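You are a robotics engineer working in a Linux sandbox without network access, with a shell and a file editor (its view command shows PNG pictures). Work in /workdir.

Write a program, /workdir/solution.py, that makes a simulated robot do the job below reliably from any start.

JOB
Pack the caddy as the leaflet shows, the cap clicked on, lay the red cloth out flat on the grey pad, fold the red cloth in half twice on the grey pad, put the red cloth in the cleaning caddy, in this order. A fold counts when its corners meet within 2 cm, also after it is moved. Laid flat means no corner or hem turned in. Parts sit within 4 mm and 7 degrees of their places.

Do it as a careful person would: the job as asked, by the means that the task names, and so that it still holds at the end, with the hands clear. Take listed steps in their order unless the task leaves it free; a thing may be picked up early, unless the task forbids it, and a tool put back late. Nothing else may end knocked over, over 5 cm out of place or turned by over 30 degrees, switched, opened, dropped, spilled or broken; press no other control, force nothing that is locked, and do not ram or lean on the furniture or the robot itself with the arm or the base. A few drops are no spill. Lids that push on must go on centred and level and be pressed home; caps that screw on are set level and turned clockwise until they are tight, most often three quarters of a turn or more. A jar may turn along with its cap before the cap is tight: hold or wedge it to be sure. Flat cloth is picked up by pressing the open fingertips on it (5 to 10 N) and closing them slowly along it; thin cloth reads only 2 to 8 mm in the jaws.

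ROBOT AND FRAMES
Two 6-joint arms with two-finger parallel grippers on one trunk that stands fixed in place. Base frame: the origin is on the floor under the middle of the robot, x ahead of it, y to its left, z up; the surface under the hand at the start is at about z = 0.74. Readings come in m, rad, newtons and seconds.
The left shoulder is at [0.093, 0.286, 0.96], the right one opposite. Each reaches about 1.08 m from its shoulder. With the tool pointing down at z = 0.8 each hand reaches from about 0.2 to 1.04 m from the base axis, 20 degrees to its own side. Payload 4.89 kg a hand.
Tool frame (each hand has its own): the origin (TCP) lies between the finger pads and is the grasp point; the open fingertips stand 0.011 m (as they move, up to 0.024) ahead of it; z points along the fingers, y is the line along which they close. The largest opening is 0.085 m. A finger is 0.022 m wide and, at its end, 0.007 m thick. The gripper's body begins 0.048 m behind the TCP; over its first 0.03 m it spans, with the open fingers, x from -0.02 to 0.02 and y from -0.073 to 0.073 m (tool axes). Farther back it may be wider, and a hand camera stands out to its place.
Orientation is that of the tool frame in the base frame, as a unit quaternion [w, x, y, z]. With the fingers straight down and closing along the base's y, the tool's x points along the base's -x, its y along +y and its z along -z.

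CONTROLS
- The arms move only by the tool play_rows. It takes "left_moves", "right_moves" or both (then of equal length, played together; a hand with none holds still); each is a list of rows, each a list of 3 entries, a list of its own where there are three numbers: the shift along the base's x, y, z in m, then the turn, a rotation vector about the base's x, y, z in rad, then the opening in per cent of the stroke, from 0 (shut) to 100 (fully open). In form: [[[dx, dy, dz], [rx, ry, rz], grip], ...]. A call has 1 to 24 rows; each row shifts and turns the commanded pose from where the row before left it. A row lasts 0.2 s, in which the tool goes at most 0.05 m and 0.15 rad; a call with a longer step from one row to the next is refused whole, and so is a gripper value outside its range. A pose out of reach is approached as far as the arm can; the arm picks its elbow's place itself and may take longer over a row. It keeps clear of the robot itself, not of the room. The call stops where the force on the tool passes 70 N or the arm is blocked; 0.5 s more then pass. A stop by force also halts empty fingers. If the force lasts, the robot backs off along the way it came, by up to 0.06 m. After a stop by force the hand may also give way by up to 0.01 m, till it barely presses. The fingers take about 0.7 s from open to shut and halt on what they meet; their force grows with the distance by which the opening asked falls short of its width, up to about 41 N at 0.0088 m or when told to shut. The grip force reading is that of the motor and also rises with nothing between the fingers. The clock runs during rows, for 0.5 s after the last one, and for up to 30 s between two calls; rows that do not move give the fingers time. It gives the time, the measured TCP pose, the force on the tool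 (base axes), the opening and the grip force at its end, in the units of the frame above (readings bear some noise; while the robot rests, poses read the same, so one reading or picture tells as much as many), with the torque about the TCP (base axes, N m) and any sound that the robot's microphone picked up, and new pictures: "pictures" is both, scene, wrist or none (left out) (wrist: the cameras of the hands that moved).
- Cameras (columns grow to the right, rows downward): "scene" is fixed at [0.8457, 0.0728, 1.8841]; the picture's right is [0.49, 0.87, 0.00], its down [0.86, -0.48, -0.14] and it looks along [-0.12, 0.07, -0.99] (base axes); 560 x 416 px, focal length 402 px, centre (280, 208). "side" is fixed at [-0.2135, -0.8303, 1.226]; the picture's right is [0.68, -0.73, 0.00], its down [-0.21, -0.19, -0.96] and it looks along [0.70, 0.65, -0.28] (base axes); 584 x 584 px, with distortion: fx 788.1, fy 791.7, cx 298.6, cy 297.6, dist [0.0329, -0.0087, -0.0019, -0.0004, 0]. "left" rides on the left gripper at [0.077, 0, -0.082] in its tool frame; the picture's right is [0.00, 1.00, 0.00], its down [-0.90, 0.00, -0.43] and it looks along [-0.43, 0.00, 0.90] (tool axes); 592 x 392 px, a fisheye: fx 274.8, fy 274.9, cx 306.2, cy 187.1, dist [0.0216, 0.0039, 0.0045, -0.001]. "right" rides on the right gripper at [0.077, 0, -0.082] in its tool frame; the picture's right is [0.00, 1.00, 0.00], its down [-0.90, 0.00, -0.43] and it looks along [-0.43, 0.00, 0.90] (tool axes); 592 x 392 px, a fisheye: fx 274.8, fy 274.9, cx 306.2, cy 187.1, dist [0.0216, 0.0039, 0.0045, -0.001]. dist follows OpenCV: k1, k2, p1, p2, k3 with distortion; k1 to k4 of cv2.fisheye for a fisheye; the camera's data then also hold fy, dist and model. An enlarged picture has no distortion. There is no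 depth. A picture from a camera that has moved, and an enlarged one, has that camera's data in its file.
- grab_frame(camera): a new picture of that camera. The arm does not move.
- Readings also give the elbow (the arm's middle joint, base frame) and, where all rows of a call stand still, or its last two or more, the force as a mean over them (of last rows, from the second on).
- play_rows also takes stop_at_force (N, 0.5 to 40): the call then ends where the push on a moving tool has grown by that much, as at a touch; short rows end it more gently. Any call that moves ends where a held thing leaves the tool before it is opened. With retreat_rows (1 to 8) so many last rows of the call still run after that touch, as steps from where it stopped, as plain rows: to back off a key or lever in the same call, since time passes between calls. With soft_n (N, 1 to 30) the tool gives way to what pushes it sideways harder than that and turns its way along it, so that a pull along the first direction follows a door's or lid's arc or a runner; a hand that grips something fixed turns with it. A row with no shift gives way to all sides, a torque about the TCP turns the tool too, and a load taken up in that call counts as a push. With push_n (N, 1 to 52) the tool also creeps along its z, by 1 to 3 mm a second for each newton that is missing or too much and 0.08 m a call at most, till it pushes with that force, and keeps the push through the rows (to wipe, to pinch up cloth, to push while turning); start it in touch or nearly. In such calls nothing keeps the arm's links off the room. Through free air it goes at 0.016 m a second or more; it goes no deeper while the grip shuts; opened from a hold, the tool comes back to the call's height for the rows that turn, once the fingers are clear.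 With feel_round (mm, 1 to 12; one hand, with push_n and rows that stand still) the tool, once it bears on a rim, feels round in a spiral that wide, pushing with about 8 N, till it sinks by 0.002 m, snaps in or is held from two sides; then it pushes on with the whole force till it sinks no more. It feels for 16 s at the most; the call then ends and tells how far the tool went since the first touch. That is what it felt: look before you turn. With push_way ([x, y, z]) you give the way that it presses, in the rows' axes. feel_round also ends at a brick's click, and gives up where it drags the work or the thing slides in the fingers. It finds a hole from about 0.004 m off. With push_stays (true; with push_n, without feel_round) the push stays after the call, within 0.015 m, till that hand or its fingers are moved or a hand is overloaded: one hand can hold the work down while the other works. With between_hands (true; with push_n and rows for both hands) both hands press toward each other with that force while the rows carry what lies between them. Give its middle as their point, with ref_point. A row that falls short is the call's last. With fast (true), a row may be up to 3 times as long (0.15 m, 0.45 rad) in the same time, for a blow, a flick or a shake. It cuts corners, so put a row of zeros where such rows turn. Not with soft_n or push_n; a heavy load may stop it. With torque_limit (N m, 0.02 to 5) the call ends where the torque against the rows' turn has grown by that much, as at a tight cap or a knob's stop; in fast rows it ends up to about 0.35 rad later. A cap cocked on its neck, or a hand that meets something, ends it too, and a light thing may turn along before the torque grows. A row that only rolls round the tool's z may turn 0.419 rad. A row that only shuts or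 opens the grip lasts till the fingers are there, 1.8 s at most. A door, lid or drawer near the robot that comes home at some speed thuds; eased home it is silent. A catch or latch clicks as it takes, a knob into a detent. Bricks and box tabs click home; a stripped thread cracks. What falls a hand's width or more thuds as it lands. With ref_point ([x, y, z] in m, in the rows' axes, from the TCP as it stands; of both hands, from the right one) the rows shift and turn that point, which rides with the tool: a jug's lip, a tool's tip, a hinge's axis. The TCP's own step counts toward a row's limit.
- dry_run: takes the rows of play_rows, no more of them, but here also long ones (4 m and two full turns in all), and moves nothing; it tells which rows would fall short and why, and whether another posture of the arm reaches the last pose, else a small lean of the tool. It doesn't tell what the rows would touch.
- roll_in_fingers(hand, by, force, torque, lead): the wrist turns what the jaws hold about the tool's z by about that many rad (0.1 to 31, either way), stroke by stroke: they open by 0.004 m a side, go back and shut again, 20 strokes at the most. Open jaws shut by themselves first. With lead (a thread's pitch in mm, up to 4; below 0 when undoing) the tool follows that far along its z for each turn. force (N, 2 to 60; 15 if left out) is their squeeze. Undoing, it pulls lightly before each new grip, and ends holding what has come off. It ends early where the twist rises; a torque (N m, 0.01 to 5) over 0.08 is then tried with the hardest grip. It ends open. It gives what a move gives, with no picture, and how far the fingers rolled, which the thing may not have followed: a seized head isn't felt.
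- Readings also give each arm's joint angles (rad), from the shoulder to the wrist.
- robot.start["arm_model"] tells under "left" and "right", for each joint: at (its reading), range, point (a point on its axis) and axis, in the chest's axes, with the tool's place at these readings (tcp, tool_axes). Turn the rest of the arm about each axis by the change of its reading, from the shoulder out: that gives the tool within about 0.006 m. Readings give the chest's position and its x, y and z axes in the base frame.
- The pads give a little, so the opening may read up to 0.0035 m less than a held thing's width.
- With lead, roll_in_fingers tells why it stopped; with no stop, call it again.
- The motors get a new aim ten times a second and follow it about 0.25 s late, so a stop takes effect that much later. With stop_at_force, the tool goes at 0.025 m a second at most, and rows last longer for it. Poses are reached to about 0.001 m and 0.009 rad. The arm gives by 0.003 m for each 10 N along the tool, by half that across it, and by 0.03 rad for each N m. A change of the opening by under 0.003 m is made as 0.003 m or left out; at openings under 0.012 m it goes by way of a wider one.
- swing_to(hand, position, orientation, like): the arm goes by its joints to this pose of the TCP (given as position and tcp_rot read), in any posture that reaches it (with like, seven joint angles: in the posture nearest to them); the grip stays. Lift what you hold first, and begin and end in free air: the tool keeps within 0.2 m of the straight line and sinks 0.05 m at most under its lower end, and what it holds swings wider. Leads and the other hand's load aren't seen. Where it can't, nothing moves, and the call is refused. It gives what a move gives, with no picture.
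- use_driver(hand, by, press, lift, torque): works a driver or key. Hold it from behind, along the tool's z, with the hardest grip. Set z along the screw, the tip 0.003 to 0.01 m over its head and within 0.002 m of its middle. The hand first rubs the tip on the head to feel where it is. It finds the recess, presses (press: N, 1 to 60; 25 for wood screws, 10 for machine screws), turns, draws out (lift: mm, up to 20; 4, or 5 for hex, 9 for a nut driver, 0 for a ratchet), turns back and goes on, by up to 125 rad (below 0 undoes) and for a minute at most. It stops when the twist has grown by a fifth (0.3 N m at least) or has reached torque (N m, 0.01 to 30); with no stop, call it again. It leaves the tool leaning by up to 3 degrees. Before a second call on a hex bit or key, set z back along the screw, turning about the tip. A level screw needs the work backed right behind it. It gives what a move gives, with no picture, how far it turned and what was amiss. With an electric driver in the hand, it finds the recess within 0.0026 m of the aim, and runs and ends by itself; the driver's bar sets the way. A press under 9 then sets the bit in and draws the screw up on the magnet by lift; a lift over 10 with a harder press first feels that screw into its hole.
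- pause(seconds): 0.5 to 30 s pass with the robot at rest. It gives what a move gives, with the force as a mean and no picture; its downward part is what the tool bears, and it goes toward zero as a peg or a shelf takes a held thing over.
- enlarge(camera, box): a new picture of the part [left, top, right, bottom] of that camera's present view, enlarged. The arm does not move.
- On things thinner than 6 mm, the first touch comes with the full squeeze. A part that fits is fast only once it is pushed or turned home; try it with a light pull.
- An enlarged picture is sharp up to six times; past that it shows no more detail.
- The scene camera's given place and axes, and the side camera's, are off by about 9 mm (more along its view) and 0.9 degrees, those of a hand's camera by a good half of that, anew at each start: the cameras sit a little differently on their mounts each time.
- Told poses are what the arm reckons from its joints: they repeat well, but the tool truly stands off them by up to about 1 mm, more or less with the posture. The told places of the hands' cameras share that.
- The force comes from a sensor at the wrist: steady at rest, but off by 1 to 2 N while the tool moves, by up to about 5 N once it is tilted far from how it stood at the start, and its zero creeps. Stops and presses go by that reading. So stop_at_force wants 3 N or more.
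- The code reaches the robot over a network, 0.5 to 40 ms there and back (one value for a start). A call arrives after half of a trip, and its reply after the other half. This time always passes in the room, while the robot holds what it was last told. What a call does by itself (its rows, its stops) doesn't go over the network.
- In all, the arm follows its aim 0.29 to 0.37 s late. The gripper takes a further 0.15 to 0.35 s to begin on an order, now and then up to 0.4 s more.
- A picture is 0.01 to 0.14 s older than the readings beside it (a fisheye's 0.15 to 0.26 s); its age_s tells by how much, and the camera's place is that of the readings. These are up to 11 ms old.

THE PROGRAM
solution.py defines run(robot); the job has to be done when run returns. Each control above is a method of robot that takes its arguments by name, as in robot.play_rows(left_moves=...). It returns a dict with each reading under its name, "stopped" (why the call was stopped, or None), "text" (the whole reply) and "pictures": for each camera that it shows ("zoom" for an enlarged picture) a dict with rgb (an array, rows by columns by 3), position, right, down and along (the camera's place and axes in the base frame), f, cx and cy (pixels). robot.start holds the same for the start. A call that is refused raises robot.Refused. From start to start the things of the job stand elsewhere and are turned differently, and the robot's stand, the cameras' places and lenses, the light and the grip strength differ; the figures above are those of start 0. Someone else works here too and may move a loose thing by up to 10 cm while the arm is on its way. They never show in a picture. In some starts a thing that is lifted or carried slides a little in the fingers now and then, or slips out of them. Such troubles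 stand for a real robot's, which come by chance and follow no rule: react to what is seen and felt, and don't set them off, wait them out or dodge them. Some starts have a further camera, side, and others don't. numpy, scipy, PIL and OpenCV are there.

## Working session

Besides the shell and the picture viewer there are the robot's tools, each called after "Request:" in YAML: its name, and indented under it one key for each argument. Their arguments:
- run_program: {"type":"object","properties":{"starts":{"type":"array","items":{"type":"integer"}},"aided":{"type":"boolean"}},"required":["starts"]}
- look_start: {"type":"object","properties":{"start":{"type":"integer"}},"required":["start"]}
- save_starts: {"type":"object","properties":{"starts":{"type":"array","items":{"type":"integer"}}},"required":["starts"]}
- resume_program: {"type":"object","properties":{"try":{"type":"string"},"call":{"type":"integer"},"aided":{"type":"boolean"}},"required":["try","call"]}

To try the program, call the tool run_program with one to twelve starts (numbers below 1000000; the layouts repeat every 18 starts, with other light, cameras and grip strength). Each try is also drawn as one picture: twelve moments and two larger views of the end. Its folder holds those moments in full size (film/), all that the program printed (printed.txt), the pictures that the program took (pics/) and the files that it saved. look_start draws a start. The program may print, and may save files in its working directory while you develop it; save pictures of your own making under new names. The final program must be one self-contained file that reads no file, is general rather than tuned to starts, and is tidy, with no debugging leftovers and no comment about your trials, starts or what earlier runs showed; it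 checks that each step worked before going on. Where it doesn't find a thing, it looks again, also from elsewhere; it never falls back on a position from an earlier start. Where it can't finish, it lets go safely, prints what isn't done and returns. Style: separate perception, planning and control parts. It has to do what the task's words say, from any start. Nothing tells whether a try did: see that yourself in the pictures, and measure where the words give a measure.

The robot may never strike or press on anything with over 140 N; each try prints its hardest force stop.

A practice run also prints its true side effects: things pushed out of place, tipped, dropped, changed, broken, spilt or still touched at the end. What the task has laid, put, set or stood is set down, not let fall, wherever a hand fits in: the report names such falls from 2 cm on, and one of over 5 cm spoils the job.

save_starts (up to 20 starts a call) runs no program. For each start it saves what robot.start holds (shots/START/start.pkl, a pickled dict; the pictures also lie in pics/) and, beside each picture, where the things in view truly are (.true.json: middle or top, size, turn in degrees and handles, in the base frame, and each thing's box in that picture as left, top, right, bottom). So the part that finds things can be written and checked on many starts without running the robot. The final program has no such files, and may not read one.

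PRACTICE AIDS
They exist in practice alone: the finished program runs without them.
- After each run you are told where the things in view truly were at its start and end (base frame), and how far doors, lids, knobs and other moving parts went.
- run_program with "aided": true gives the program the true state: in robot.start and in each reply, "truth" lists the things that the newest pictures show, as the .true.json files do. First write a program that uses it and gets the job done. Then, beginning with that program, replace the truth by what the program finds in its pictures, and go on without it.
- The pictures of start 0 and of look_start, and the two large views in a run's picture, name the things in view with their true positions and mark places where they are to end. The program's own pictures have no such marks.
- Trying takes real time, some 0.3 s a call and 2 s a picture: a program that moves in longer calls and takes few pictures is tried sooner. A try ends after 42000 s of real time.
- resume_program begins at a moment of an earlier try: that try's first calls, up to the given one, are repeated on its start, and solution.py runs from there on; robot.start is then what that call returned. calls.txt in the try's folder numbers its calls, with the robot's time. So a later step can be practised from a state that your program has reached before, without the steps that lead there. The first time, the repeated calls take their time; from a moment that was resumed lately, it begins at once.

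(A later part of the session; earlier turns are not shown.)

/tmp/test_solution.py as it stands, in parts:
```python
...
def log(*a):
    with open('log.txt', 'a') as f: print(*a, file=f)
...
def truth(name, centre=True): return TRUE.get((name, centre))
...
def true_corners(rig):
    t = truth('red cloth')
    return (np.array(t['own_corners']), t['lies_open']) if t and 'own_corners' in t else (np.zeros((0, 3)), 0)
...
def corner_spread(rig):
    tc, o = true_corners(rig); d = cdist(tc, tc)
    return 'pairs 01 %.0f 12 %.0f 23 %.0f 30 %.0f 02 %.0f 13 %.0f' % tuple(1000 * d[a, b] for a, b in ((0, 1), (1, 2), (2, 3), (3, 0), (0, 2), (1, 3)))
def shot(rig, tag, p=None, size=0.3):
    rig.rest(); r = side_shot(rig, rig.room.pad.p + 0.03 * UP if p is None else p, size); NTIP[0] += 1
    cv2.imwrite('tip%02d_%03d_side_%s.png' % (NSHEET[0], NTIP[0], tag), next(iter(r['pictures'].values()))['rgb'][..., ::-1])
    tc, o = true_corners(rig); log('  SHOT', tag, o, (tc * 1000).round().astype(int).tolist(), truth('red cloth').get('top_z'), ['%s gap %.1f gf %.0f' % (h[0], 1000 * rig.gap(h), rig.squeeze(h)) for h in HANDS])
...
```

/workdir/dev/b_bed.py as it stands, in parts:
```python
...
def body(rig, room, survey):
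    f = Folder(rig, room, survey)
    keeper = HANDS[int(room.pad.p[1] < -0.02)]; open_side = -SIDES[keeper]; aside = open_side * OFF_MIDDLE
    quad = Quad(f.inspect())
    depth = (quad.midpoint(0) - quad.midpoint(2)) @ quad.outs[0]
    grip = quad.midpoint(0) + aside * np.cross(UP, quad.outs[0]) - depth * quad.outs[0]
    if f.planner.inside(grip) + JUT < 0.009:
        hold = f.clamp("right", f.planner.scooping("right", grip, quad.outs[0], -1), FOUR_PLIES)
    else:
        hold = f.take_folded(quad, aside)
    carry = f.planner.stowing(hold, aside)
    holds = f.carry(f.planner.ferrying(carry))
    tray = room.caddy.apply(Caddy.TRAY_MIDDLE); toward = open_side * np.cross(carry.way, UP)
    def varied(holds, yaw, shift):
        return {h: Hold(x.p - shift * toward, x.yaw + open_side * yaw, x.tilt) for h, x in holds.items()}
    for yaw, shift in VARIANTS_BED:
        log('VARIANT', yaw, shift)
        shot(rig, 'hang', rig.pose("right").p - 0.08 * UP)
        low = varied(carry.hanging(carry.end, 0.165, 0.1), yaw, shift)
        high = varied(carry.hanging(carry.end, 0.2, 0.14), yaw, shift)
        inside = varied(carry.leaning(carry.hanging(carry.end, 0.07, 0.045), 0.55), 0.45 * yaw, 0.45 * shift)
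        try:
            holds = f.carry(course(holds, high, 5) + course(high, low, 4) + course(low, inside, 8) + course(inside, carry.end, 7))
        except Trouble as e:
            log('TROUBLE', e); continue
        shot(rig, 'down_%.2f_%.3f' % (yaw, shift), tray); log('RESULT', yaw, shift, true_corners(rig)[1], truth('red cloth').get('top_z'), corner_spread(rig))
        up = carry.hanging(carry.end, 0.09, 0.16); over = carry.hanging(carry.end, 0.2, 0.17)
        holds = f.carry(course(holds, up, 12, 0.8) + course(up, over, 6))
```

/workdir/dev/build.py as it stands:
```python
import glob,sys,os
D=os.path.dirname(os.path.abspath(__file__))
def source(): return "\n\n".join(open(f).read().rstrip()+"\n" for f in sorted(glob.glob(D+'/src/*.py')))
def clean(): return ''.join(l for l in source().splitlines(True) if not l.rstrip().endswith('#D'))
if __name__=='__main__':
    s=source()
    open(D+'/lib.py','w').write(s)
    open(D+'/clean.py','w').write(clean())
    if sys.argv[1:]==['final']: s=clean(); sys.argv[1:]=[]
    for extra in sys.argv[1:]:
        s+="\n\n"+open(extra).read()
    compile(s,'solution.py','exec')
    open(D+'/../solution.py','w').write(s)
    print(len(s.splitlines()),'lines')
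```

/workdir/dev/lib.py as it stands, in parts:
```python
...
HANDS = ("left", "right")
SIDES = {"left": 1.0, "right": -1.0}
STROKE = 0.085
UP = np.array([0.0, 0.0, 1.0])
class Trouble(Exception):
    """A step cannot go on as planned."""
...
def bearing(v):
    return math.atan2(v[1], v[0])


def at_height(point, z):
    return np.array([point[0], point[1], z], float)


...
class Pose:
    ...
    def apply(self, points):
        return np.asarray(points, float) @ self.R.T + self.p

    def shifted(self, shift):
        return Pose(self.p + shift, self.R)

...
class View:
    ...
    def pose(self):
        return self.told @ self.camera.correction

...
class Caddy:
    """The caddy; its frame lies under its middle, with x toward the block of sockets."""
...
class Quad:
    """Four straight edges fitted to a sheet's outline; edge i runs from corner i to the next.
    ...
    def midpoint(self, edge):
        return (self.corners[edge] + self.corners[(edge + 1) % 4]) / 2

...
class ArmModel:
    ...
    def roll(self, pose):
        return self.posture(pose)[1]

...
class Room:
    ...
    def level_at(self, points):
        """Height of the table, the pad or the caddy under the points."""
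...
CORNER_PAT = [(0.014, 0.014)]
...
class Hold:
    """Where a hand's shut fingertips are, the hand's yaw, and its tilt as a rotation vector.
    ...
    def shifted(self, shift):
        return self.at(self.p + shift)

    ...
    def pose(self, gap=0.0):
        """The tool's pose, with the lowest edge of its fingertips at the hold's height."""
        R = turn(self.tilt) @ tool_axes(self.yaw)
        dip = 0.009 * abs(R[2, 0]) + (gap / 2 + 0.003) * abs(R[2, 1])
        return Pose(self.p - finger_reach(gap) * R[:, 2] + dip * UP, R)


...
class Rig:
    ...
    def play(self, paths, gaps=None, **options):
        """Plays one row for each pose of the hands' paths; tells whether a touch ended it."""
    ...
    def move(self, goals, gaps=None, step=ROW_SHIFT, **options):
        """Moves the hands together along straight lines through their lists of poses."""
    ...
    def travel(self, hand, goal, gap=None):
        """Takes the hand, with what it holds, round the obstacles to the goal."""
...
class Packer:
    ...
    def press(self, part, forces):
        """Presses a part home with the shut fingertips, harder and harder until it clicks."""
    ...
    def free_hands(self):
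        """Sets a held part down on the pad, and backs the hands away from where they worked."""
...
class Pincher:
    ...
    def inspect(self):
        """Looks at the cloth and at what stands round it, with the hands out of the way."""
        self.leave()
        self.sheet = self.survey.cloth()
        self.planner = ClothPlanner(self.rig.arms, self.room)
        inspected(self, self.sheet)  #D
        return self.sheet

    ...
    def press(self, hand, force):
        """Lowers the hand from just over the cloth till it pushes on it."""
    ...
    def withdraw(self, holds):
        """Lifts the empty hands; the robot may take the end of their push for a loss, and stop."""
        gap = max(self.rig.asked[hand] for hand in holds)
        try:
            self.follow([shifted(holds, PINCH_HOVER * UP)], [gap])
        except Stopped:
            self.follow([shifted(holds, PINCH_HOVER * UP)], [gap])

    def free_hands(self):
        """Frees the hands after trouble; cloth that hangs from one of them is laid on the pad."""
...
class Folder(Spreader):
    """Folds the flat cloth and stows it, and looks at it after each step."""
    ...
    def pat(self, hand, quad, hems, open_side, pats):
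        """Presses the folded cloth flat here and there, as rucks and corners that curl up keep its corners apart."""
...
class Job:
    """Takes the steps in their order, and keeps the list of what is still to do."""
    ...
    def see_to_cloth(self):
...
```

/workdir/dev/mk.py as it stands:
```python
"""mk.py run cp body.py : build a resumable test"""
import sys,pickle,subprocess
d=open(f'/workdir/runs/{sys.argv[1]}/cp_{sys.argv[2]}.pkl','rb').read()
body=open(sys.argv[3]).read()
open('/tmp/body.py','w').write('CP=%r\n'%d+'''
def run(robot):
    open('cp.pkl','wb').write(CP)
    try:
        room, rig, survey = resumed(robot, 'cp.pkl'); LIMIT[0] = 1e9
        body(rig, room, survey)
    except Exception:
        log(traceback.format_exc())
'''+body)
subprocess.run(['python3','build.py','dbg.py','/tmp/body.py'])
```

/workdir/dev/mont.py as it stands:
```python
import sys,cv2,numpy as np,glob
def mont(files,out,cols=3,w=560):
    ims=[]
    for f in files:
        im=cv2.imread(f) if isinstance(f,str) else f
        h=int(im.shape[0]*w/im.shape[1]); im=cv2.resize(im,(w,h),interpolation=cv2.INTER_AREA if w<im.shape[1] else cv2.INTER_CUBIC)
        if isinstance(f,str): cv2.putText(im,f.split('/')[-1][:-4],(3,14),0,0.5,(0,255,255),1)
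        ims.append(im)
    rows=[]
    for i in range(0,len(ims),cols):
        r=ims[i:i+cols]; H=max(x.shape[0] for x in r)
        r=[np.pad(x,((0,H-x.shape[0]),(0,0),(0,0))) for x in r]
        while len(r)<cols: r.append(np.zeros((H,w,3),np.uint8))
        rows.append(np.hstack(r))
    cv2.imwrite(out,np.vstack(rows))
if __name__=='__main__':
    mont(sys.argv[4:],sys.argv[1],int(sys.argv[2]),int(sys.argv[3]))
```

```bash
cd /workdir/dev; cat ../runs/072_start148/log.txt | cut -c1-260; python3 mont.py ../v/a.png 4 400 ../runs/072_start148/sheet*.png ../runs/072_start148/tip*.png
```

```text
  caddy fits [np.float64(0.96), np.float64(0.97)]
overview caddy  heap (array([ 0.6575, -0.05  ,  0.7696]), array([0.0675, 0.055 , 0.03  ]))
SHEET 1  area 0.204 true 0.26 [[569, -120, 740], [568, -118, 741], [575, -131, 733], [575, -128, 740]] hems ['147/124', '142/120', '124/100', '122/31'] t778 real 1532
  QUAD [[713, -126], [713, 19], [593, 20], [592, -128]] len [146. 119. 148. 121.] blunt [3. 2. 0. 0.] ragged 3
    t783.3 19  l [ 0.7332 -0.0539  0.7993] gap 70.3 gf 0 F [ 0.3  0.3 -0.6]  
    t785.4 3 {'stop_at_force': 5.0} l [ 0.734  -0.0536  0.7644] gap 70.3 gf 0 F [ 0.  -0.2 -0.4]  
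    t787.1 6 {'push_n': 3.0} l [ 0.7338 -0.0534  0.7606] gap 70.3 gf 1 F [-0.8  0.6  3.3]  
  press left F 3.3 off 12 z 0.7448
    t791.0 16  l [ 0.6941 -0.0546  0.7605] gap 70.3 gf 1 F [2.4 0.  3.9]  
  SHOT shoved 0.22 [[561, -114, 699], [561, -112, 699], [570, -125, 696], [566, -123, 701]] 0.762 ['l gap 70.3 gf 2', 'r gap 22.4 gf 0']
    t792.9 1  l [ 0.6992 -0.0543  0.7613] gap 70.3 gf 0 F [ 0.   0.1 -0.5]  
    t793.8 1  l [ 0.7015 -0.0538  0.8036] gap 70.3 gf 0 F [ 0.  -0.4 -0.1]  
  RISE 7 ['left']
    t795.8 7  l [ 0.7327 -0.0543  1.0265] gap 70.3 gf 0 F [-0.2  0.2 -1.1]  
    t800.0 17  l [0.45   0.5005 1.0506] gap 70.3 gf 0 F [ 0.3 -0.5 -0.8]  
  caddy fits [np.float64(0.95), np.float64(0.95)]
overview caddy err [-2.  -0.8  0.3] yaw -0.4/-90.0 heap (array([ 0.645 , -0.05  ,  0.7696]), array([0.0675, 0.0425, 0.03  ]))
SHEET 2  area 0.153 true 0.22 [[561, -114, 699], [560, -112, 699], [569, -125, 696], [565, -123, 701]] hems ['148/120', '144/111', '92/60'] t801 real 1559
  QUAD [[679, -128], [686, 17], [593, 23], [592, -125]] len [145.  93. 148.  87.] blunt [2. 2. 0. 0.] ragged 3
  jut 0.02787588457224424 skew -2.5210507722599536
    t807.0 25  r [ 0.5199 -0.0805  0.7481] gap 50.5 gf 0 F [-0.3 -1.8 -2.1]  
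    t807.8 25  r [ 0.5123 -0.0704  0.739 ] gap 50.5 gf 0 F [-0.1 -1.8 -2.3]  
    t810.4 5 {'stop_at_force': 6.0} r [ 0.5629 -0.0712  0.7383] gap 50.5 gf 0 F [-0.9 -1.3 -2.7]  
    t814.9 14  r [ 0.5627 -0.0725  0.7452] gap 13.7 gf 0 F [-3.1 -1.7 -1.6]  
    t817.4 1  r [ 0.5627 -0.0724  0.7442] gap 1.9 gf 42 F [-3.1 -1.3 -2.4]  
    t818.2 1  r [ 0.5627 -0.0724  0.7442] gap 1.9 gf 42 F [-3.1 -1.3 -2.4]  
  PINCHED ['r gap 1.9 gf 42']
  SHOT clamp 0.21 [[572, -116, 709], [581, -109, 722], [584, -125, 701], [578, -124, 705]] 0.762 ['l gap 70.3 gf 0', 'r gap 1.9 gf 42']
    t820.8 1  r [ 0.5639 -0.0721  0.7444] gap 50.2 gf 0 F [-0.9 -1.  -2.3]  
    t822.4 5  r [ 0.5131 -0.0695  0.7447] gap 50.2 gf 0 F [-0.3 -1.1 -2.7]  
    t823.2 1  r [ 0.5121 -0.0694  0.739 ] gap 50.2 gf 0 F [-0.8 -1.7 -1.8]  
    t825.9 5 {'stop_at_force': 6.0} r [ 0.5631 -0.0722  0.7391] gap 50.2 gf 0 F [-0.7 -1.4 -2.6]  
    t830.3 14  r [ 0.5629 -0.0723  0.7445] gap 13.7 gf 0 F [-1.5 -1.6 -2.1]  
    t832.8 1  r [ 0.5632 -0.0719  0.7447] gap 1.9 gf 42 F [-3.  -1.2 -2.7]  
    t833.6 1  r [ 0.5632 -0.0719  0.7447] gap 1.9 gf 42 F [-3.2 -1.  -2.7]  
  PINCHED ['r gap 1.9 gf 42']
  SHOT clamp 0.19 [[565, -111, 692], [575, -109, 711], [582, -123, 683], [569, -118, 687]] 0.763 ['l gap 70.3 gf 0', 'r gap 1.9 gf 42']
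    t836.2 1  r [ 0.5632 -0.0722  0.7448] gap 50.2 gf 0 F [-0.9 -2.  -2.6]  
    t837.8 5  r [ 0.514  -0.0702  0.7443] gap 50.2 gf 0 F [-0.1 -1.7 -2.2]  
Traceback (most recent call last):
  File "solution.py", line 3541, in run
    body(rig, room, survey)
    ~~~~^^^^^^^^^^^^^^^^^^^
  File "solution.py", line 3554, in body
    hold = f.take_folded(quad, aside)
  File "solution.py", line 3287, in take_folded
    return self.clamp("right", self.planner.scooping("right", grip(), way, -1), FOUR_PLIES)
           ~~~~~~~~~~^^^^^^^^^^^^^^^^^^^^^^^^^^^^^^^^^^^^^^^^^^^^^^^^^^^^^^^^^^^^^^^^^^^^^^
  File "solution.py", line 3220, in clamp
    raise Trouble("the fingers did not catch all plies")
<run_path>.Trouble: the fingers did not catch all plies
```

View /workdir/v/a.png

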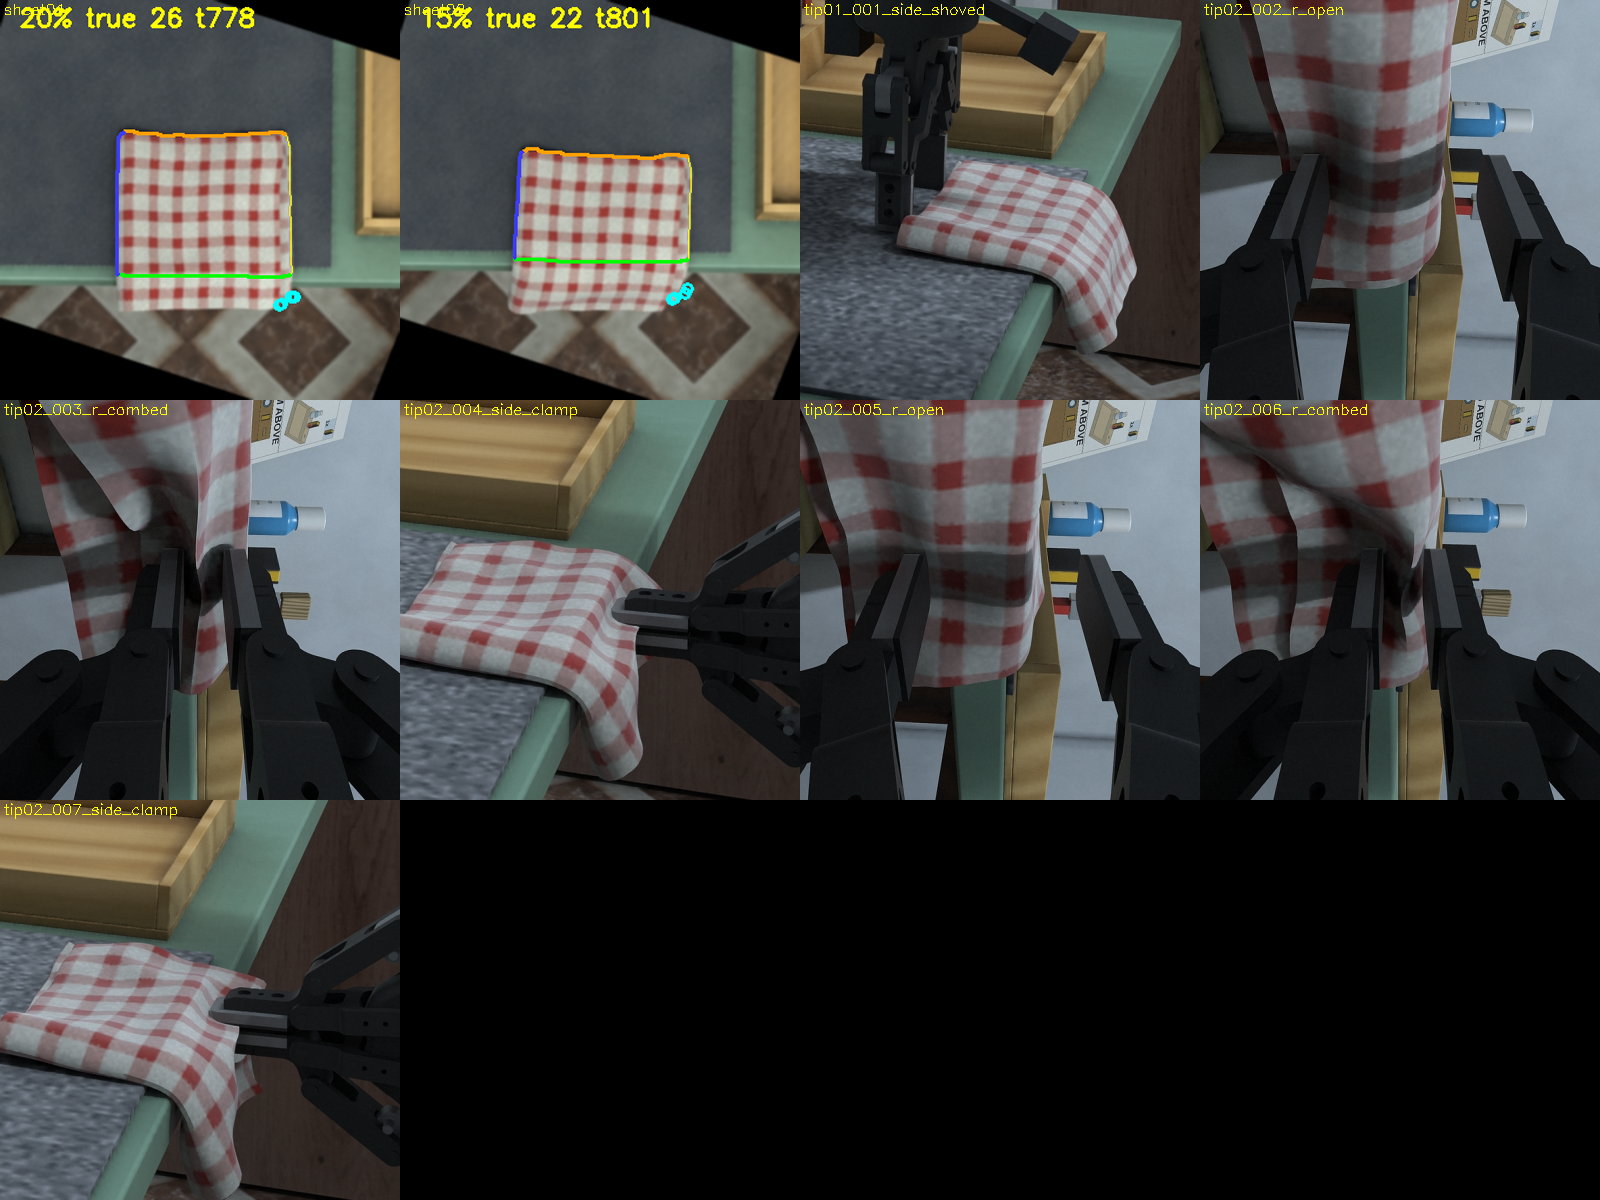

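```bash
cd /workdir/dev; python3 - <<'E'
s=open('b_bed.py').read()
s=s.replace("    depth = (quad.midpoint(0) - quad.midpoint(2)) @ quad.outs[0]\n","    depth = 0.147 if quad.lengths[1] < 0.13 else 0.0\n")
open('b_bed.py','w').write(s)
E
python3 mk.py 067_start148 off b_bed.py
```

```text
3572 lines
```

Request:
resume_program:
  try: "067_start148"
  call: 412
  aided: true

```text
start 148: the program ran to its end; ended at 896 s after 68 calls; force stops 0; side effects: cd cloth is still touched; picture: runs/073_start148/film.png
truly, at the start (base frame, m): mister bottle middle [0.999, 0.258, 0.803], turned 115.0 degrees; felt eraser middle [0.88, 0.371, 0.782], turned 124.0 degrees; dusting brush middle [0.647, 0.316, 0.748], turned 2.0 degrees; mister cap middle [0.874, 0.462, 0.756], turned 97.0 degrees; red cloth middle [0.792, 0.27, 0.763], its own corners [[0.771, 0.365, 0.745], [0.838, 0.308, 0.743], [0.728, 0.152, 0.745], [0.765, 0.315, 0.785]], 16% lying open; grey pad top [0.78, 0.015, 0.744], turned -90.0 degrees; cleaning caddy top [0.739, -0.295, 0.746], turned -90.0 degrees; cleaning caddy middle [0.77, -0.295, 0.761], turned -90.0 degrees
truly, at the end (base frame, m): mister bottle middle [0.875, -0.226, 0.811], turned 117.0 degrees; felt eraser middle [0.876, -0.298, 0.79], turned -90.0 degrees; dusting brush middle [0.875, -0.367, 0.816], turned 90.0 degrees; mister cap middle [0.875, -0.226, 0.864], turned 122.0 degrees; red cloth middle [0.744, -0.148, 0.867], its own corners [[0.798, -0.135, 0.938], [0.795, -0.135, 0.939], [0.812, -0.154, 0.934], [0.809, -0.139, 0.935]], 8% lying open; grey pad top [0.78, 0.015, 0.744], turned -90.0 degrees; cleaning caddy top [0.738, -0.295, 0.746], turned -90.0 degrees; cleaning caddy middle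 [0.77, -0.295, 0.761], turned -90.0 degrees; caddy leaflet middle [1.129, -0.036, 0.873], turned -84.0 degrees
```

```bash
cd /workdir/dev; R=$(ls -d ../runs/* | tail -1); grep -v "^    t" $R/log.txt | grep -v SHOT | cut -c1-200; python3 mont.py ../v/a.png 6 300 $R/tip*side_hang*.png $R/tip*side_down*.png
```

```text
  caddy fits [np.float64(0.95), np.float64(0.97)]
overview caddy  heap (array([ 0.6575, -0.05  ,  0.7696]), array([0.0675, 0.055 , 0.03  ]))
SHEET 1  area 0.204 true 0.26 [[569, -120, 740], [568, -118, 741], [575, -131, 733], [575, -128, 740]] hems ['147/125', '142/120', '124/100', '122/32'] t778 real 4
  QUAD [[713, -126], [713, 19], [593, 20], [592, -128]] len [146. 119. 148. 121.] blunt [3. 2. 0. 0.] ragged 3
  PINCHED ['r gap 4.2 gf 42']
VARIANT 0.0 0.0
RESULT 0.0 0.0 0.2 0.785 pairs 01 7 12 25 23 7 30 15 02 21 13 18
VARIANT 0.6 0.0
RESULT 0.6 0.0 0.22 0.779 pairs 01 6 12 26 23 6 30 16 02 21 13 20
VARIANT 0.0 0.0
RESULT 0.0 0.0 0.22 0.778 pairs 01 6 12 26 23 6 30 17 02 23 13 20
VARIANT 0.0 0.03
RESULT 0.0 0.03 0.22 0.778 pairs 01 6 12 26 23 8 30 15 02 23 13 20
VARIANT 0.35 0.015
RESULT 0.35 0.015 0.22 0.779 pairs 01 6 12 26 23 6 30 16 02 21 13 20
VARIANT 0.0 0.0
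RESULT 0.0 0.0 0.23 0.779 pairs 01 6 12 27 23 7 30 16 02 22 13 21
VARIANT 0.6 0.0
RESULT 0.6 0.0 0.23 0.78 pairs 01 8 12 29 23 6 30 17 02 23 13 23
VARIANT 0.35 0.0
RESULT 0.35 0.0 0.22 0.78 pairs 01 9 12 30 23 7 30 17 02 23 13 24
```

View /workdir/v/a.png

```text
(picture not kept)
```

```bash
cd /workdir/dev; diff -r src ../v/src_ctx25 | head -60; cat > b_ruck.py <<'E'
def body(rig, room, survey):
    f = Folder(rig, room, survey)
    keeper = HANDS[int(room.pad.p[1] < -0.02)]; open_side = -SIDES[keeper]
    tray = room.caddy.apply(Caddy.TRAY_MIDDLE); hems = -room.caddy.R[:, 1]
    def state(tag):
        quad = Quad(f.inspect()); shot(rig, tag, tray)
        log('STATE', tag, 'share %.3f' % f.sheet.share, true_corners(rig)[1], truth('red cloth').get('top_z'), corner_spread(rig))
        return quad
    quad = state('before')
    for part in (0.75, 0.5, 0.25):
        edge = int(np.argmax(quad.outs @ np.cross(hems, open_side * UP))); out = quad.outs[edge]
        opened = quad.corners[[edge, (edge + 1) % 4]]; closed = quad.corners[[(edge + 2) % 4, (edge + 3) % 4]]
        a, b = (c[np.argsort(-c @ hems)] for c in (opened, closed))
        a, b = a[0] + part * (a[1] - a[0]), b[0] + part * (b[1] - b[0])
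        lack = min(0.146 - (a - b) @ out, 0.028); log('lack', lack)
        if lack < 0.008: continue
        g0 = STROKE - lack - 0.002
        mid = at_height(b + (0.016 + g0 / 2) * out, room.level_at(quad.middle))
        hold = min((Hold(mid, bearing(out) + s * math.pi / 2) for s in (1, -1)), key=lambda h: abs(rig.arms['right'].roll(h.pose())))
        rig.travel('right', hold.shifted(0.05 * UP).pose(g0), g0)
        rig.move({'right': hold.shifted(0.01 * UP).pose(g0)}, step=0.008, stop_at_force=6.0)
        f.press('right', 4.0)
        sunk = (rig.pose('right').p[2] - hold.pose(g0).p[2]) * UP
        shot(rig, 'pressed', tray)
        gaps = np.linspace(g0, g0 + lack, 11)[1:]
        rig.play({'right': [hold.shifted(sunk - (g - g0) / 2 * out).pose(g) for g in list(gaps) + [gaps[-1]] * 3]}, {'right': list(gaps) + [gaps[-1]] * 3}, push_n=4.0, push_way=[0, 0, -1])
        shot(rig, 'spread', tray)
        f.withdraw({'right': hold.shifted(-lack / 2 * out)})
        quad = state('after')
    f.pat('right', quad, hems, open_side, CORNER_PAT)
    state('patted')
E
python3 mk.py 067_start148 off b_ruck.py
```

```text
diff -r src/60_holds.py ../v/src_ctx25/60_holds.py
352,359d351
<     def rising(self, holds, gap):
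<         """The holds by which empty hands rise high and come in from the table's edge, as far as there is room."""
<         pad = self.room.pad
<         near, _, height = pad.inverse().apply(middle_of(holds))
<         top = shifted(holds, pad.R @ [-0.4 * near, 0.0, 0.26 - height])
<         steps = course(holds, top, 7) if height < 0.2 else []
<         return list(itertools.takewhile(lambda step: self.allows(step, gap), steps))
< 
diff -r src/80_fold.py ../v/src_ctx25/80_fold.py
19d18
<         self.leave()
25,35d23
<     def leave(self):
<         """Parks the hands. They rise first, so that cloth that has caught on a finger drops off over the table."""
<         rig = self.rig
<         holds = {hand: Hold.of(rig.pose(hand)) for hand in HANDS if not rig.parked(hand)}
<         if holds and self.planner:
<             steps = self.planner.rising(holds, max(map(rig.gap, holds)))
<             log("  RISE", len(steps), list(holds))  #D
<             if steps:
<                 self.follow(steps)
<         rig.park()
< 
128a117
>                 rig.park(hand)
130d118
<             rig.park(other_hand(holder))
135d122
<         self.leave()
3574 lines
```

Request:
resume_program:
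  try: "067_start148"
  call: 430
  aided: true

```text
start 148: the program ran to its end; ended at 901 s after 76 calls; force stops 0; side effects: none; picture: runs/074_start148/film.png
truly, at the start (base frame, m): mister bottle middle [0.999, 0.258, 0.803], turned 115.0 degrees; felt eraser middle [0.88, 0.371, 0.782], turned 124.0 degrees; dusting brush middle [0.647, 0.316, 0.748], turned 2.0 degrees; mister cap middle [0.874, 0.462, 0.756], turned 97.0 degrees; red cloth middle [0.792, 0.27, 0.763], its own corners [[0.771, 0.365, 0.745], [0.838, 0.308, 0.743], [0.728, 0.152, 0.745], [0.765, 0.315, 0.785]], 16% lying open; grey pad top [0.78, 0.015, 0.744], turned -90.0 degrees; cleaning caddy top [0.739, -0.295, 0.746], turned -90.0 degrees; cleaning caddy middle [0.77, -0.295, 0.761], turned -90.0 degrees
truly, at the end (base frame, m): mister bottle middle [0.875, -0.226, 0.811], turned 117.0 degrees; felt eraser middle [0.876, -0.298, 0.79], turned -90.0 degrees; dusting brush middle [0.875, -0.367, 0.816], turned 90.0 degrees; mister cap middle [0.875, -0.226, 0.864], turned 122.0 degrees; red cloth middle [0.739, -0.294, 0.754], its own corners [[0.79, -0.367, 0.755], [0.777, -0.37, 0.753], [0.807, -0.367, 0.747], [0.805, -0.367, 0.752]], 22% lying open; grey pad top [0.78, 0.015, 0.744], turned -90.0 degrees; cleaning caddy top [0.738, -0.295, 0.746], turned -90.0 degrees
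```

```bash
cd /workdir/dev; R=$(ls -d ../runs/* | tail -1); grep -v "SHOT\|overview\|caddy fits" $R/log.txt | cut -c1-200; python3 mont.py ../v/a.png 4 400 $R/tip*.png
```

```text
SHEET 1  area 0.195 true 0.21 [[797, -367, 755], [793, -368, 756], [809, -367, 747], [806, -367, 752]] hems ['145/111', '97/70', '72/52'] t813 real 105
  QUAD [[808, -374], [799, -225], [695, -216], [683, -371]] len [149. 104. 155. 125.] blunt [ 5.  1.  8. 14.] ragged 10
STATE before share 0.195 0.21 0.78 pairs 01 4 12 18 23 6 30 9 02 14 13 14
lack 0.028
    t819.5 14  r [ 0.734  -0.2526  0.8156] gap 55.1 gf 0 F [ 0.1 -1.  -0.8]  
    t821.7 6 {'stop_at_force': 6.0} r [ 0.735  -0.2528  0.7751] gap 55.1 gf 0 F [ 0.9 -1.1  0.2]  
    t823.5 6 {'push_n': 4.0} r [ 0.7351 -0.2524  0.7716] gap 55.1 gf 1 F [-0.2 -1.   3.9]  
  press right F 3.9 off -18 z 0.7522
    t827.8 13 {'push_n': 4.0} r [ 0.7217 -0.2539  0.7593] gap 84.0 gf 2 F [ 2.  -1.3  3.3]  
    t829.6 1  r [ 0.7205 -0.2539  0.7955] gap 83.2 gf 0 F [ 0.7 -0.5 -1.5]  
  RISE 7 ['right']
    t831.7 7  r [ 0.7434 -0.2534  1.0282] gap 83.2 gf 0 F [ 0.5 -0.8 -1.7]  
    t835.1 14  r [ 0.4492 -0.4994  1.0508] gap 83.2 gf 0 F [ 0.3 -0.7 -0.8]  
SHEET 2  area 0.200 true 0.21 [[795, -367, 754], [791, -368, 755], [808, -367, 747], [806, -368, 751]] hems ['150/111', '106/82', '69/40'] t836 real 162
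  QUAD [[806, -373], [800, -225], [689, -213], [683, -369]] len [148. 111. 157. 123.] blunt [ 4.  2.  7. 13.] ragged 10
STATE after share 0.200 0.21 0.778 pairs 01 4 12 19 23 5 30 11 02 15 13 16
lack 0.028
    t841.1 14  r [ 0.7298 -0.2891  0.8156] gap 55.1 gf 0 F [-0.4 -0.2 -0.6]  
    t843.3 6 {'stop_at_force': 6.0} r [ 0.7301 -0.2897  0.7751] gap 55.1 gf 0 F [ 1.1 -0.5  1.5]  
    t845.1 6 {'push_n': 4.0} r [ 0.7302 -0.2904  0.7726] gap 55.5 gf 0 F [ 1.3 -0.9  1.8]  
    t846.9 6 {'push_n': 4.0} r [ 0.73   -0.2897  0.7698] gap 55.9 gf 0 F [ 1.3 -0.5  2.7]  
    t848.7 6 {'push_n': 4.0} r [ 0.7301 -0.2896  0.7695] gap 55.9 gf 1 F [ 0.9 -1.   3.7]  
  press right F 3.7 off -19 z 0.7503
    t853.0 13 {'push_n': 4.0} r [ 0.7156 -0.2913  0.7608] gap 83.2 gf 1 F [ 0.8 -0.4  3. ]  
    t854.8 1  r [ 0.7157 -0.2899  0.7955] gap 82.8 gf 0 F [ 0.5 -0.9 -0.9]  
  RISE 7 ['right']
    t856.9 7  r [ 0.7406 -0.2898  1.0283] gap 82.8 gf 0 F [-0.5 -0.8 -0.7]  
    t860.4 14  r [ 0.4494 -0.4992  1.0498] gap 82.8 gf 0 F [ 0.9 -0.9 -0.7]  
SHEET 3  area 0.212 true 0.22 [[790, -367, 755], [776, -370, 753], [806, -367, 747], [804, -367, 752]] hems ['179/80', '122/59', '95/58'] t861 real 237
  QUAD [[806, -376], [799, -224], [684, -214], [671, -366]] len [153. 115. 152. 136.] blunt [ 7.  2.  5. 13.] ragged 10
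STATE after share 0.212 0.22 0.78 pairs 01 14 12 31 23 5 30 14 02 18 13 28
lack 0.016466501386688925
    t866.7 14  r [ 0.7224 -0.3256  0.8115] gap 66.9 gf 0 F [ 0.5 -1.2 -0.7]  
    t868.9 5 {'stop_at_force': 6.0} r [ 0.7236 -0.3261  0.7729] gap 66.9 gf 0 F [ 0.3 -0.8 -0.2]  
    t870.7 6 {'push_n': 4.0} r [ 0.7237 -0.3259  0.766 ] gap 67.3 gf 1 F [-0.4 -0.9  4.8]  
  press right F 4.8 off -1 z 0.7494
    t875.4 13 {'push_n': 4.0} r [ 0.7158 -0.326   0.7608] gap 82.8 gf 2 F [ 0.8 -1.8  3.6]  
    t877.2 1  r [ 0.714  -0.3264  0.795 ] gap 82.1 gf 0 F [-0.1 -1.  -2. ]  
  RISE 7 ['right']
    t879.2 7  r [ 0.7396 -0.3262  1.0284] gap 82.1 gf 0 F [ 0.9 -0.9 -1.7]  
    t882.6 14  r [ 0.4502 -0.4999  1.0482] gap 82.1 gf 0 F [ 0.  -0.4 -0.7]  
SHEET 4  area 0.212 true 0.22 [[790, -367, 755], [777, -370, 753], [807, -367, 747], [805, -367, 752]] hems ['162/83', '121/60'] t884 real 294
  QUAD [[807, -376], [799, -223], [685, -216], [669, -365]] len [152. 114. 150. 138.] blunt [ 7.  1.  4. 14.] ragged 10
STATE after share 0.212 0.22 0.779 pairs 01 13 12 31 23 5 30 15 02 19 13 28
    t888.5 13  r [ 0.7895 -0.3145  0.8023] gap 85.1 gf 0 F [ 0.4 -1.5 -0.7]  
    t890.3 6  r [ 0.7891 -0.3152  0.7649] gap 85.1 gf 0 F [ 0.5 -0.2  0.1]  
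    t892.1 6 {'push_n': 5.0} r [ 0.7897 -0.3152  0.7604] gap 85.5 gf 2 F [-0.9 -0.4  5.4]  
  press right F 5.4 off 39 z 0.7494
    t893.9 1  r [ 0.7885 -0.315   0.8013] gap 85.1 gf 0 F [ 0.2 -0.5 -1.4]  
  RISE 7 ['right']
    t896.0 7  r [ 0.7845 -0.3141  1.0278] gap 85.1 gf 0 F [ 0.1 -1.7 -1.7]  
    t898.8 11  r [ 0.4498 -0.5007  1.0491] gap 85.1 gf 0 F [ 0.8 -0.4 -0.7]  
SHEET 5  area 0.212 true 0.22 [[790, -367, 755], [777, -370, 753], [807, -367, 747], [805, -367, 752]] hems ['162/82', '121/60'] t900 real 323
  QUAD [[806, -376], [799, -223], [685, -216], [669, -365]] len [153. 114. 150. 138.] blunt [ 7.  2.  4. 14.] ragged 10
STATE patted share 0.212 0.22 0.779 pairs 01 13 12 31 23 5 30 15 02 19 13 28
```

View /workdir/v/a.png

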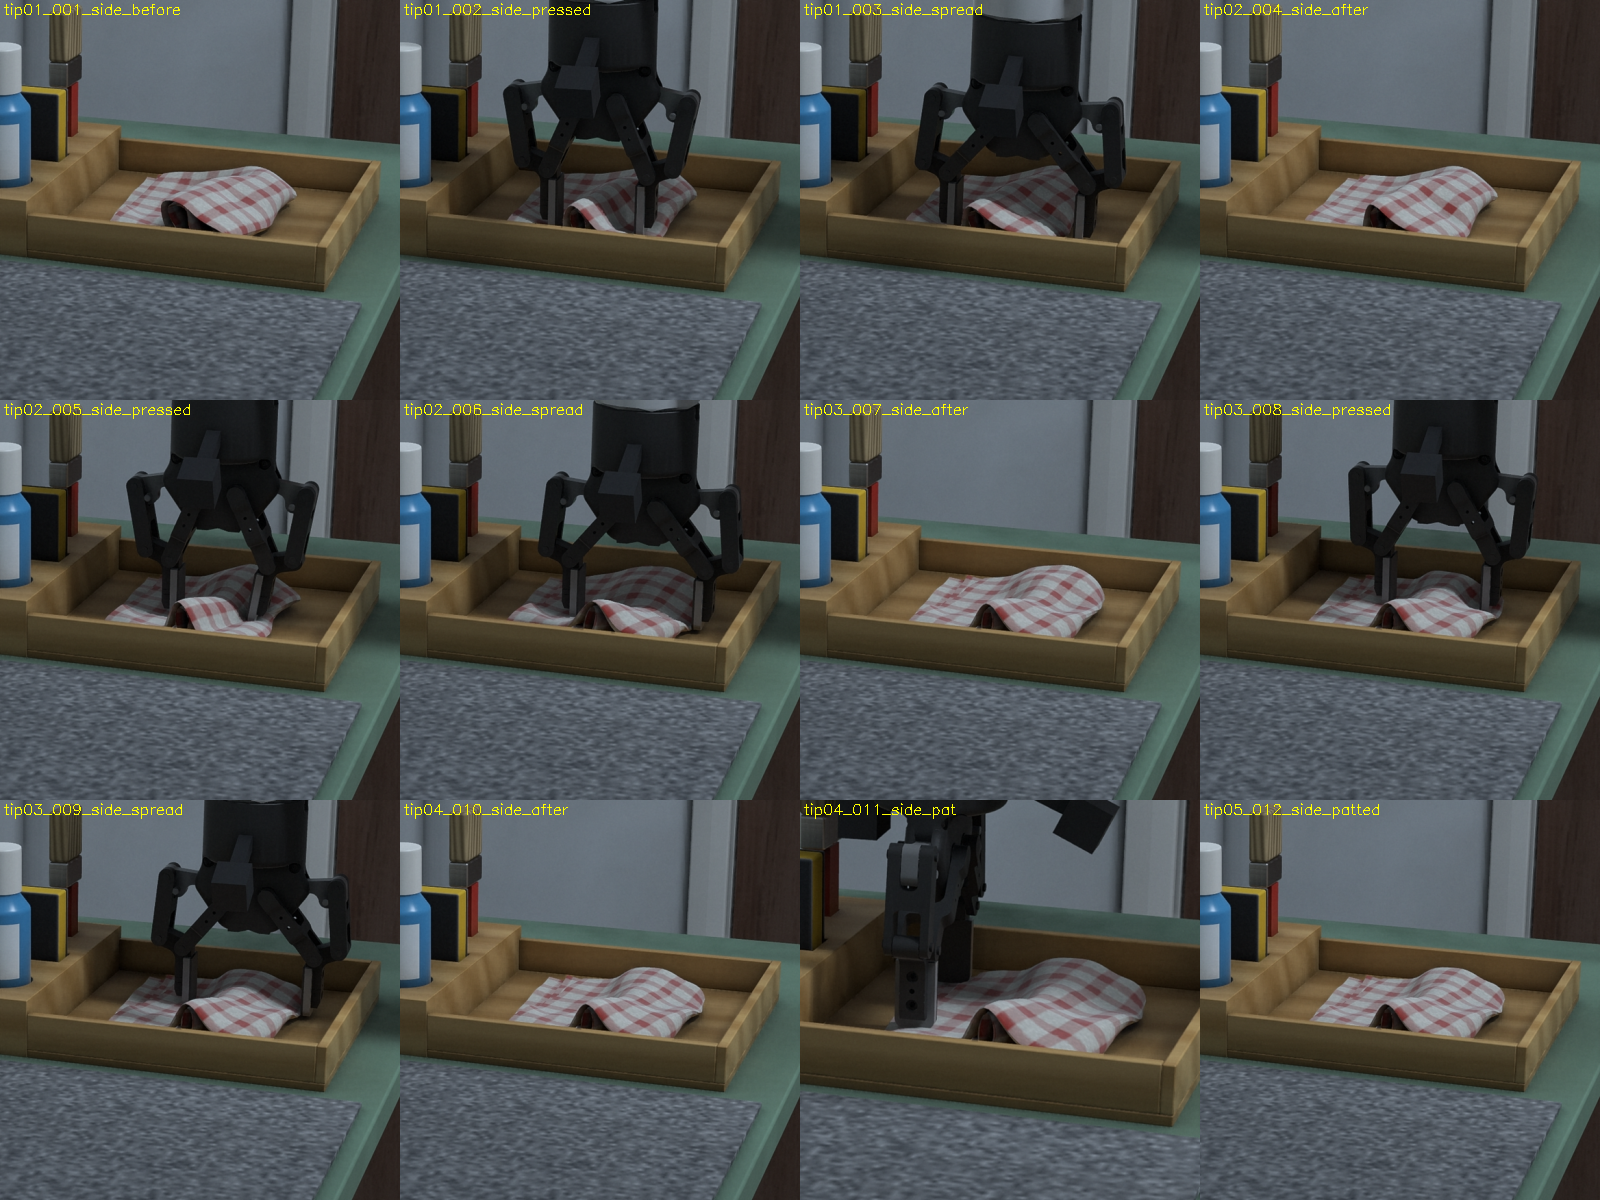

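```bash
cd /workdir/dev; cat > b_again.py <<'E'
def body(rig, room, survey):
    job = Job.__new__(Job); job.rig, job.survey = rig, survey; f = job.folder = Folder(rig, room, survey)
    inject = ['low', 'high']
    stretch = f.stretch
    def faulty(carry, holds):
        what = inject.pop(0) if inject else None
        if what == 'low': raise Trouble('test, low')
        span = stretch(carry, holds)
        if what == 'high': raise Trouble('test, high')
        return span
    f.stretch = faulty
    for attempt in range(3):
        job.to_do = list(Job.CLOTH_STEPS)
        try:
            f.free_hands(); job.see_to_cloth(); break
        except Trouble as t: log('TROUBLE afresh', t)
    log('END', job.to_do, corner_spread(rig))
E
python3 mk.py 067_start148 off b_again.py
```

```text
3560 lines
```

Request:
resume_program:
  try: "067_start148"
  call: 430
  aided: true

```text
start 148: the program ran to its end; ended at 1563 s after 366 calls; force stops 0; side effects: none; picture: runs/075_start148/film.png
truly, at the start (base frame, m): mister bottle middle [0.999, 0.258, 0.803], turned 115.0 degrees; felt eraser middle [0.88, 0.371, 0.782], turned 124.0 degrees; dusting brush middle [0.647, 0.316, 0.748], turned 2.0 degrees; mister cap middle [0.874, 0.462, 0.756], turned 97.0 degrees; red cloth middle [0.792, 0.27, 0.763], its own corners [[0.771, 0.365, 0.745], [0.838, 0.308, 0.743], [0.728, 0.152, 0.745], [0.765, 0.315, 0.785]], 16% lying open; grey pad top [0.78, 0.015, 0.744], turned -90.0 degrees; cleaning caddy top [0.739, -0.295, 0.746], turned -90.0 degrees; cleaning caddy middle [0.77, -0.295, 0.761], turned -90.0 degrees
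truly, at the end (base frame, m): mister bottle middle [0.875, -0.226, 0.811], turned 117.0 degrees; felt eraser middle [0.876, -0.298, 0.79], turned -90.0 degrees; dusting brush middle [0.875, -0.367, 0.816], turned 90.0 degrees; mister cap middle [0.875, -0.226, 0.864], turned 122.0 degrees; red cloth middle [0.737, -0.299, 0.751], its own corners [[0.803, -0.371, 0.757], [0.803, -0.368, 0.753], [0.81, -0.366, 0.755], [0.797, -0.371, 0.752]], 26% lying open; grey pad top [0.78, 0.015, 0.744], turned -90.0 degrees; cleaning caddy top [0.739, -0.295, 0.746], turned -90.0 degrees
Trying again, as test, low.
Trying again, as test, high.
```

```bash
cd /workdir/dev; R=$(ls -d ../runs/* | tail -1); grep "RISE\|TROUBLE\|SHEET\|FOLD\|STOWED\|END\|Traceback\|Error\|STOP stopped" $R/log.txt | grep -v "as much as was asked" | cut -c1-170; python3 mont.py ../v/a.png 8 220 $R/sheet*.png
```

```text
SHEET 1  area 0.195 true 0.21 [[797, -367, 755], [793, -368, 756], [809, -367, 747], [806, -367, 752]] hems ['128/102', '97/70', '72/52'] t813 real 3
TROUBLE test, low
  RISE 7 ['left', 'right']
SHEET 2  area 0.189 true 0.2 [[789, -358, 755], [777, -354, 755], [808, -367, 747], [792, -361, 753]] hems ['131/87', '134/43', '107/42'] t857 real 190
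TROUBLE test, high
  RISE 7 ['left']
SHEET 4  area 0.182 true 0.19 [[723, 143, 745], [700, 168, 750], [812, 186, 750], [808, 194, 741]] hems ['62/40'] t924 real 513
SHEET 6  area 0.182 true 0.25 [[660, 64, 745], [604, 57, 745], [667, -38, 756], [786, 35, 745]] hems ['128/56'] t985 real 885
  RISE 7 ['left', 'right']
SHEET 7  area 0.271 true 0.3 [[646, 65, 745], [593, 50, 742], [648, -56, 759], [788, 17, 745]] hems ['166/82', '75/34', '91/32'] t1001 real 918
SHEET 9  area 0.359 true 0.47 [[714, 112, 745], [809, -26, 746], [654, -45, 757], [650, 173, 753]] hems ['252/69', '173/62', '171/53'] t1050 real 1086
  RISE 7 ['left', 'right']
SHEET 10  area 0.450 true 0.46 [[713, 112, 745], [807, -24, 747], [656, -54, 760], [663, 165, 751]] hems ['212/174', '173/55', '247/43'] t1067 real 1120
SHEET 12  area 0.508 true 0.7 [[803, -71, 745], [612, -37, 751], [615, 165, 754], [869, 183, 748]] hems ['290/178', '152/125', '98/75'] t1116 real 1297
  RISE 7 ['left', 'right']
SHEET 13  area 0.762 true 0.76 [[802, -71, 745], [598, -36, 745], [598, 186, 761], [869, 183, 748]] hems ['251/229', '280/187', '251/171', '300/110'] t1132 real 1325
SHEET 15  area 0.431 true 0.69 [[849, -81, 745], [630, -60, 745], [631, 177, 749], [860, 184, 749]] hems ['254/183', '113/60', '92/53', '242/33'] t1173 real 1463
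  RISE 7 ['left', 'right']
SHEET 16  area 0.577 true 0.63 [[750, -101, 745], [589, -68, 668], [577, 171, 654], [789, 173, 748]] hems ['250/226', '274/185', '197/165', '179/109'] t1190 real 1489
  RISE 7 ['left', 'right']
SHEET 17  area 0.846 true 0.84 [[883, -123, 757], [640, -83, 751], [629, 151, 747], [917, 154, 748]] hems ['288/269', '263/256', '254/213', '213/186'] t1219 real 1535
SHEET 19  area 0.629 true 0.89 [[901, 167, 750], [887, -122, 745], [632, -110, 761], [639, 164, 748]] hems ['297/276', '189/120', '121/88', '181/70'] t1260 real 1636
  RISE 7 ['left', 'right']
SHEET 20  area 0.714 true 0.76 [[808, 166, 750], [792, -123, 745], [577, -113, 661], [588, 169, 671]] hems ['291/277', '293/276', '221/218', '204/180'] t1276 real 1663
  RISE 7 ['left', 'right']
SHEET 21  area 1.006 true 1.0 [[924, 161, 749], [918, -129, 747], [629, -133, 752], [630, 157, 749]] hems ['299/286', '296/276', '293/274', '292/272'] t1306 real 1710
  RISE 7 ['left', 'right']
SHEET 22  area 1.007 true 1.0 [[897, 189, 749], [896, -105, 747], [606, -109, 752], [604, 183, 749]] hems ['300/286', '299/285', '298/278', '288/269'] t1338 real 1755
  RISE 7 ['left', 'right']
SHEET 23  area 1.008 true 0.99 [[925, 166, 748], [924, -128, 747], [632, -129, 752], [633, 162, 749]] hems ['301/287', '299/286', '294/274', '292/272'] t1371 real 1798
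SHEET 24  area 0.487 true 0.51 [[569, 150, 723], [648, -130, 750], [653, -135, 756], [569, 144, 737]] hems ['330/239', '305/188', '142/120', '111/85'] t1419 real 1932
FOLD 1 pairs 01 292 12 9 23 292 30 15 02 299 13 285
SHEET 25  area 0.255 true 0.3 [[606, 8, 884], [646, -129, 750], [651, -135, 756], [610, 9, 874]] hems ['140/119', '142/101', '91/82'] t1439 real 2009
  RISE 7 ['left', 'right']
SHEET 26  area 0.254 true 0.27 [[641, -136, 759], [648, -132, 751], [652, -138, 753], [640, -127, 753]] hems ['154/139', '149/129', '150/126', '143/112'] t1463 real 2066
SHEET 27  area 0.254 true 0.27 [[641, -136, 759], [648, -132, 751], [652, -138, 753], [640, -127, 753]] hems ['154/139', '149/129', '150/126', '143/112'] t1463 real 2066
FOLD 2 pairs 01 11 12 7 23 16 30 11 02 13 13 10
  RISE 7 ['left']
SHEET 28  area 0.255 true 0.27 [[641, -136, 755], [647, -133, 750], [652, -139, 751], [640, -127, 750]] hems ['157/136', '148/127', '146/126', '144/111'] t1481 real 2094
SHEET 29  area 0.255 true 0.27 [[641, -136, 755], [647, -133, 750], [652, -139, 751], [640, -127, 750]] hems ['157/136', '148/127', '146/126', '144/111'] t1481 real 2094
FOLD 2 pairs 01 8 12 8 23 17 30 10 02 12 13 9
  RISE 7 ['left']
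SHEET 30  area 0.208 true 0.27 [[565, -129, 743], [573, -126, 736], [576, -134, 740], [568, -120, 738]] hems ['149/129', '144/118', '122/109', '128/104'] t1504 real 2123
  RISE 7 ['right']
SHEET 31  area 0.259 true 0.26 [[803, -371, 760], [803, -368, 753], [810, -365, 758], [797, -371, 755]] hems ['185/127', '147/124', '147/115', '114/92'] t1544 real 2236
STOWED pairs 01 8 12 9 23 15 30 8 02 9 13 7
  RISE 7 ['right']
SHEET 32  area 0.259 true 0.26 [[803, -371, 757], [803, -368, 753], [810, -366, 755], [797, -371, 752]] hems ['183/130', '147/123', '146/123', '114/98'] t1562 real 2262
STOWED pairs 01 5 12 8 23 14 30 8 02 9 13 7
END [] pairs 01 5 12 8 23 14 30 8 02 9 13 7
```

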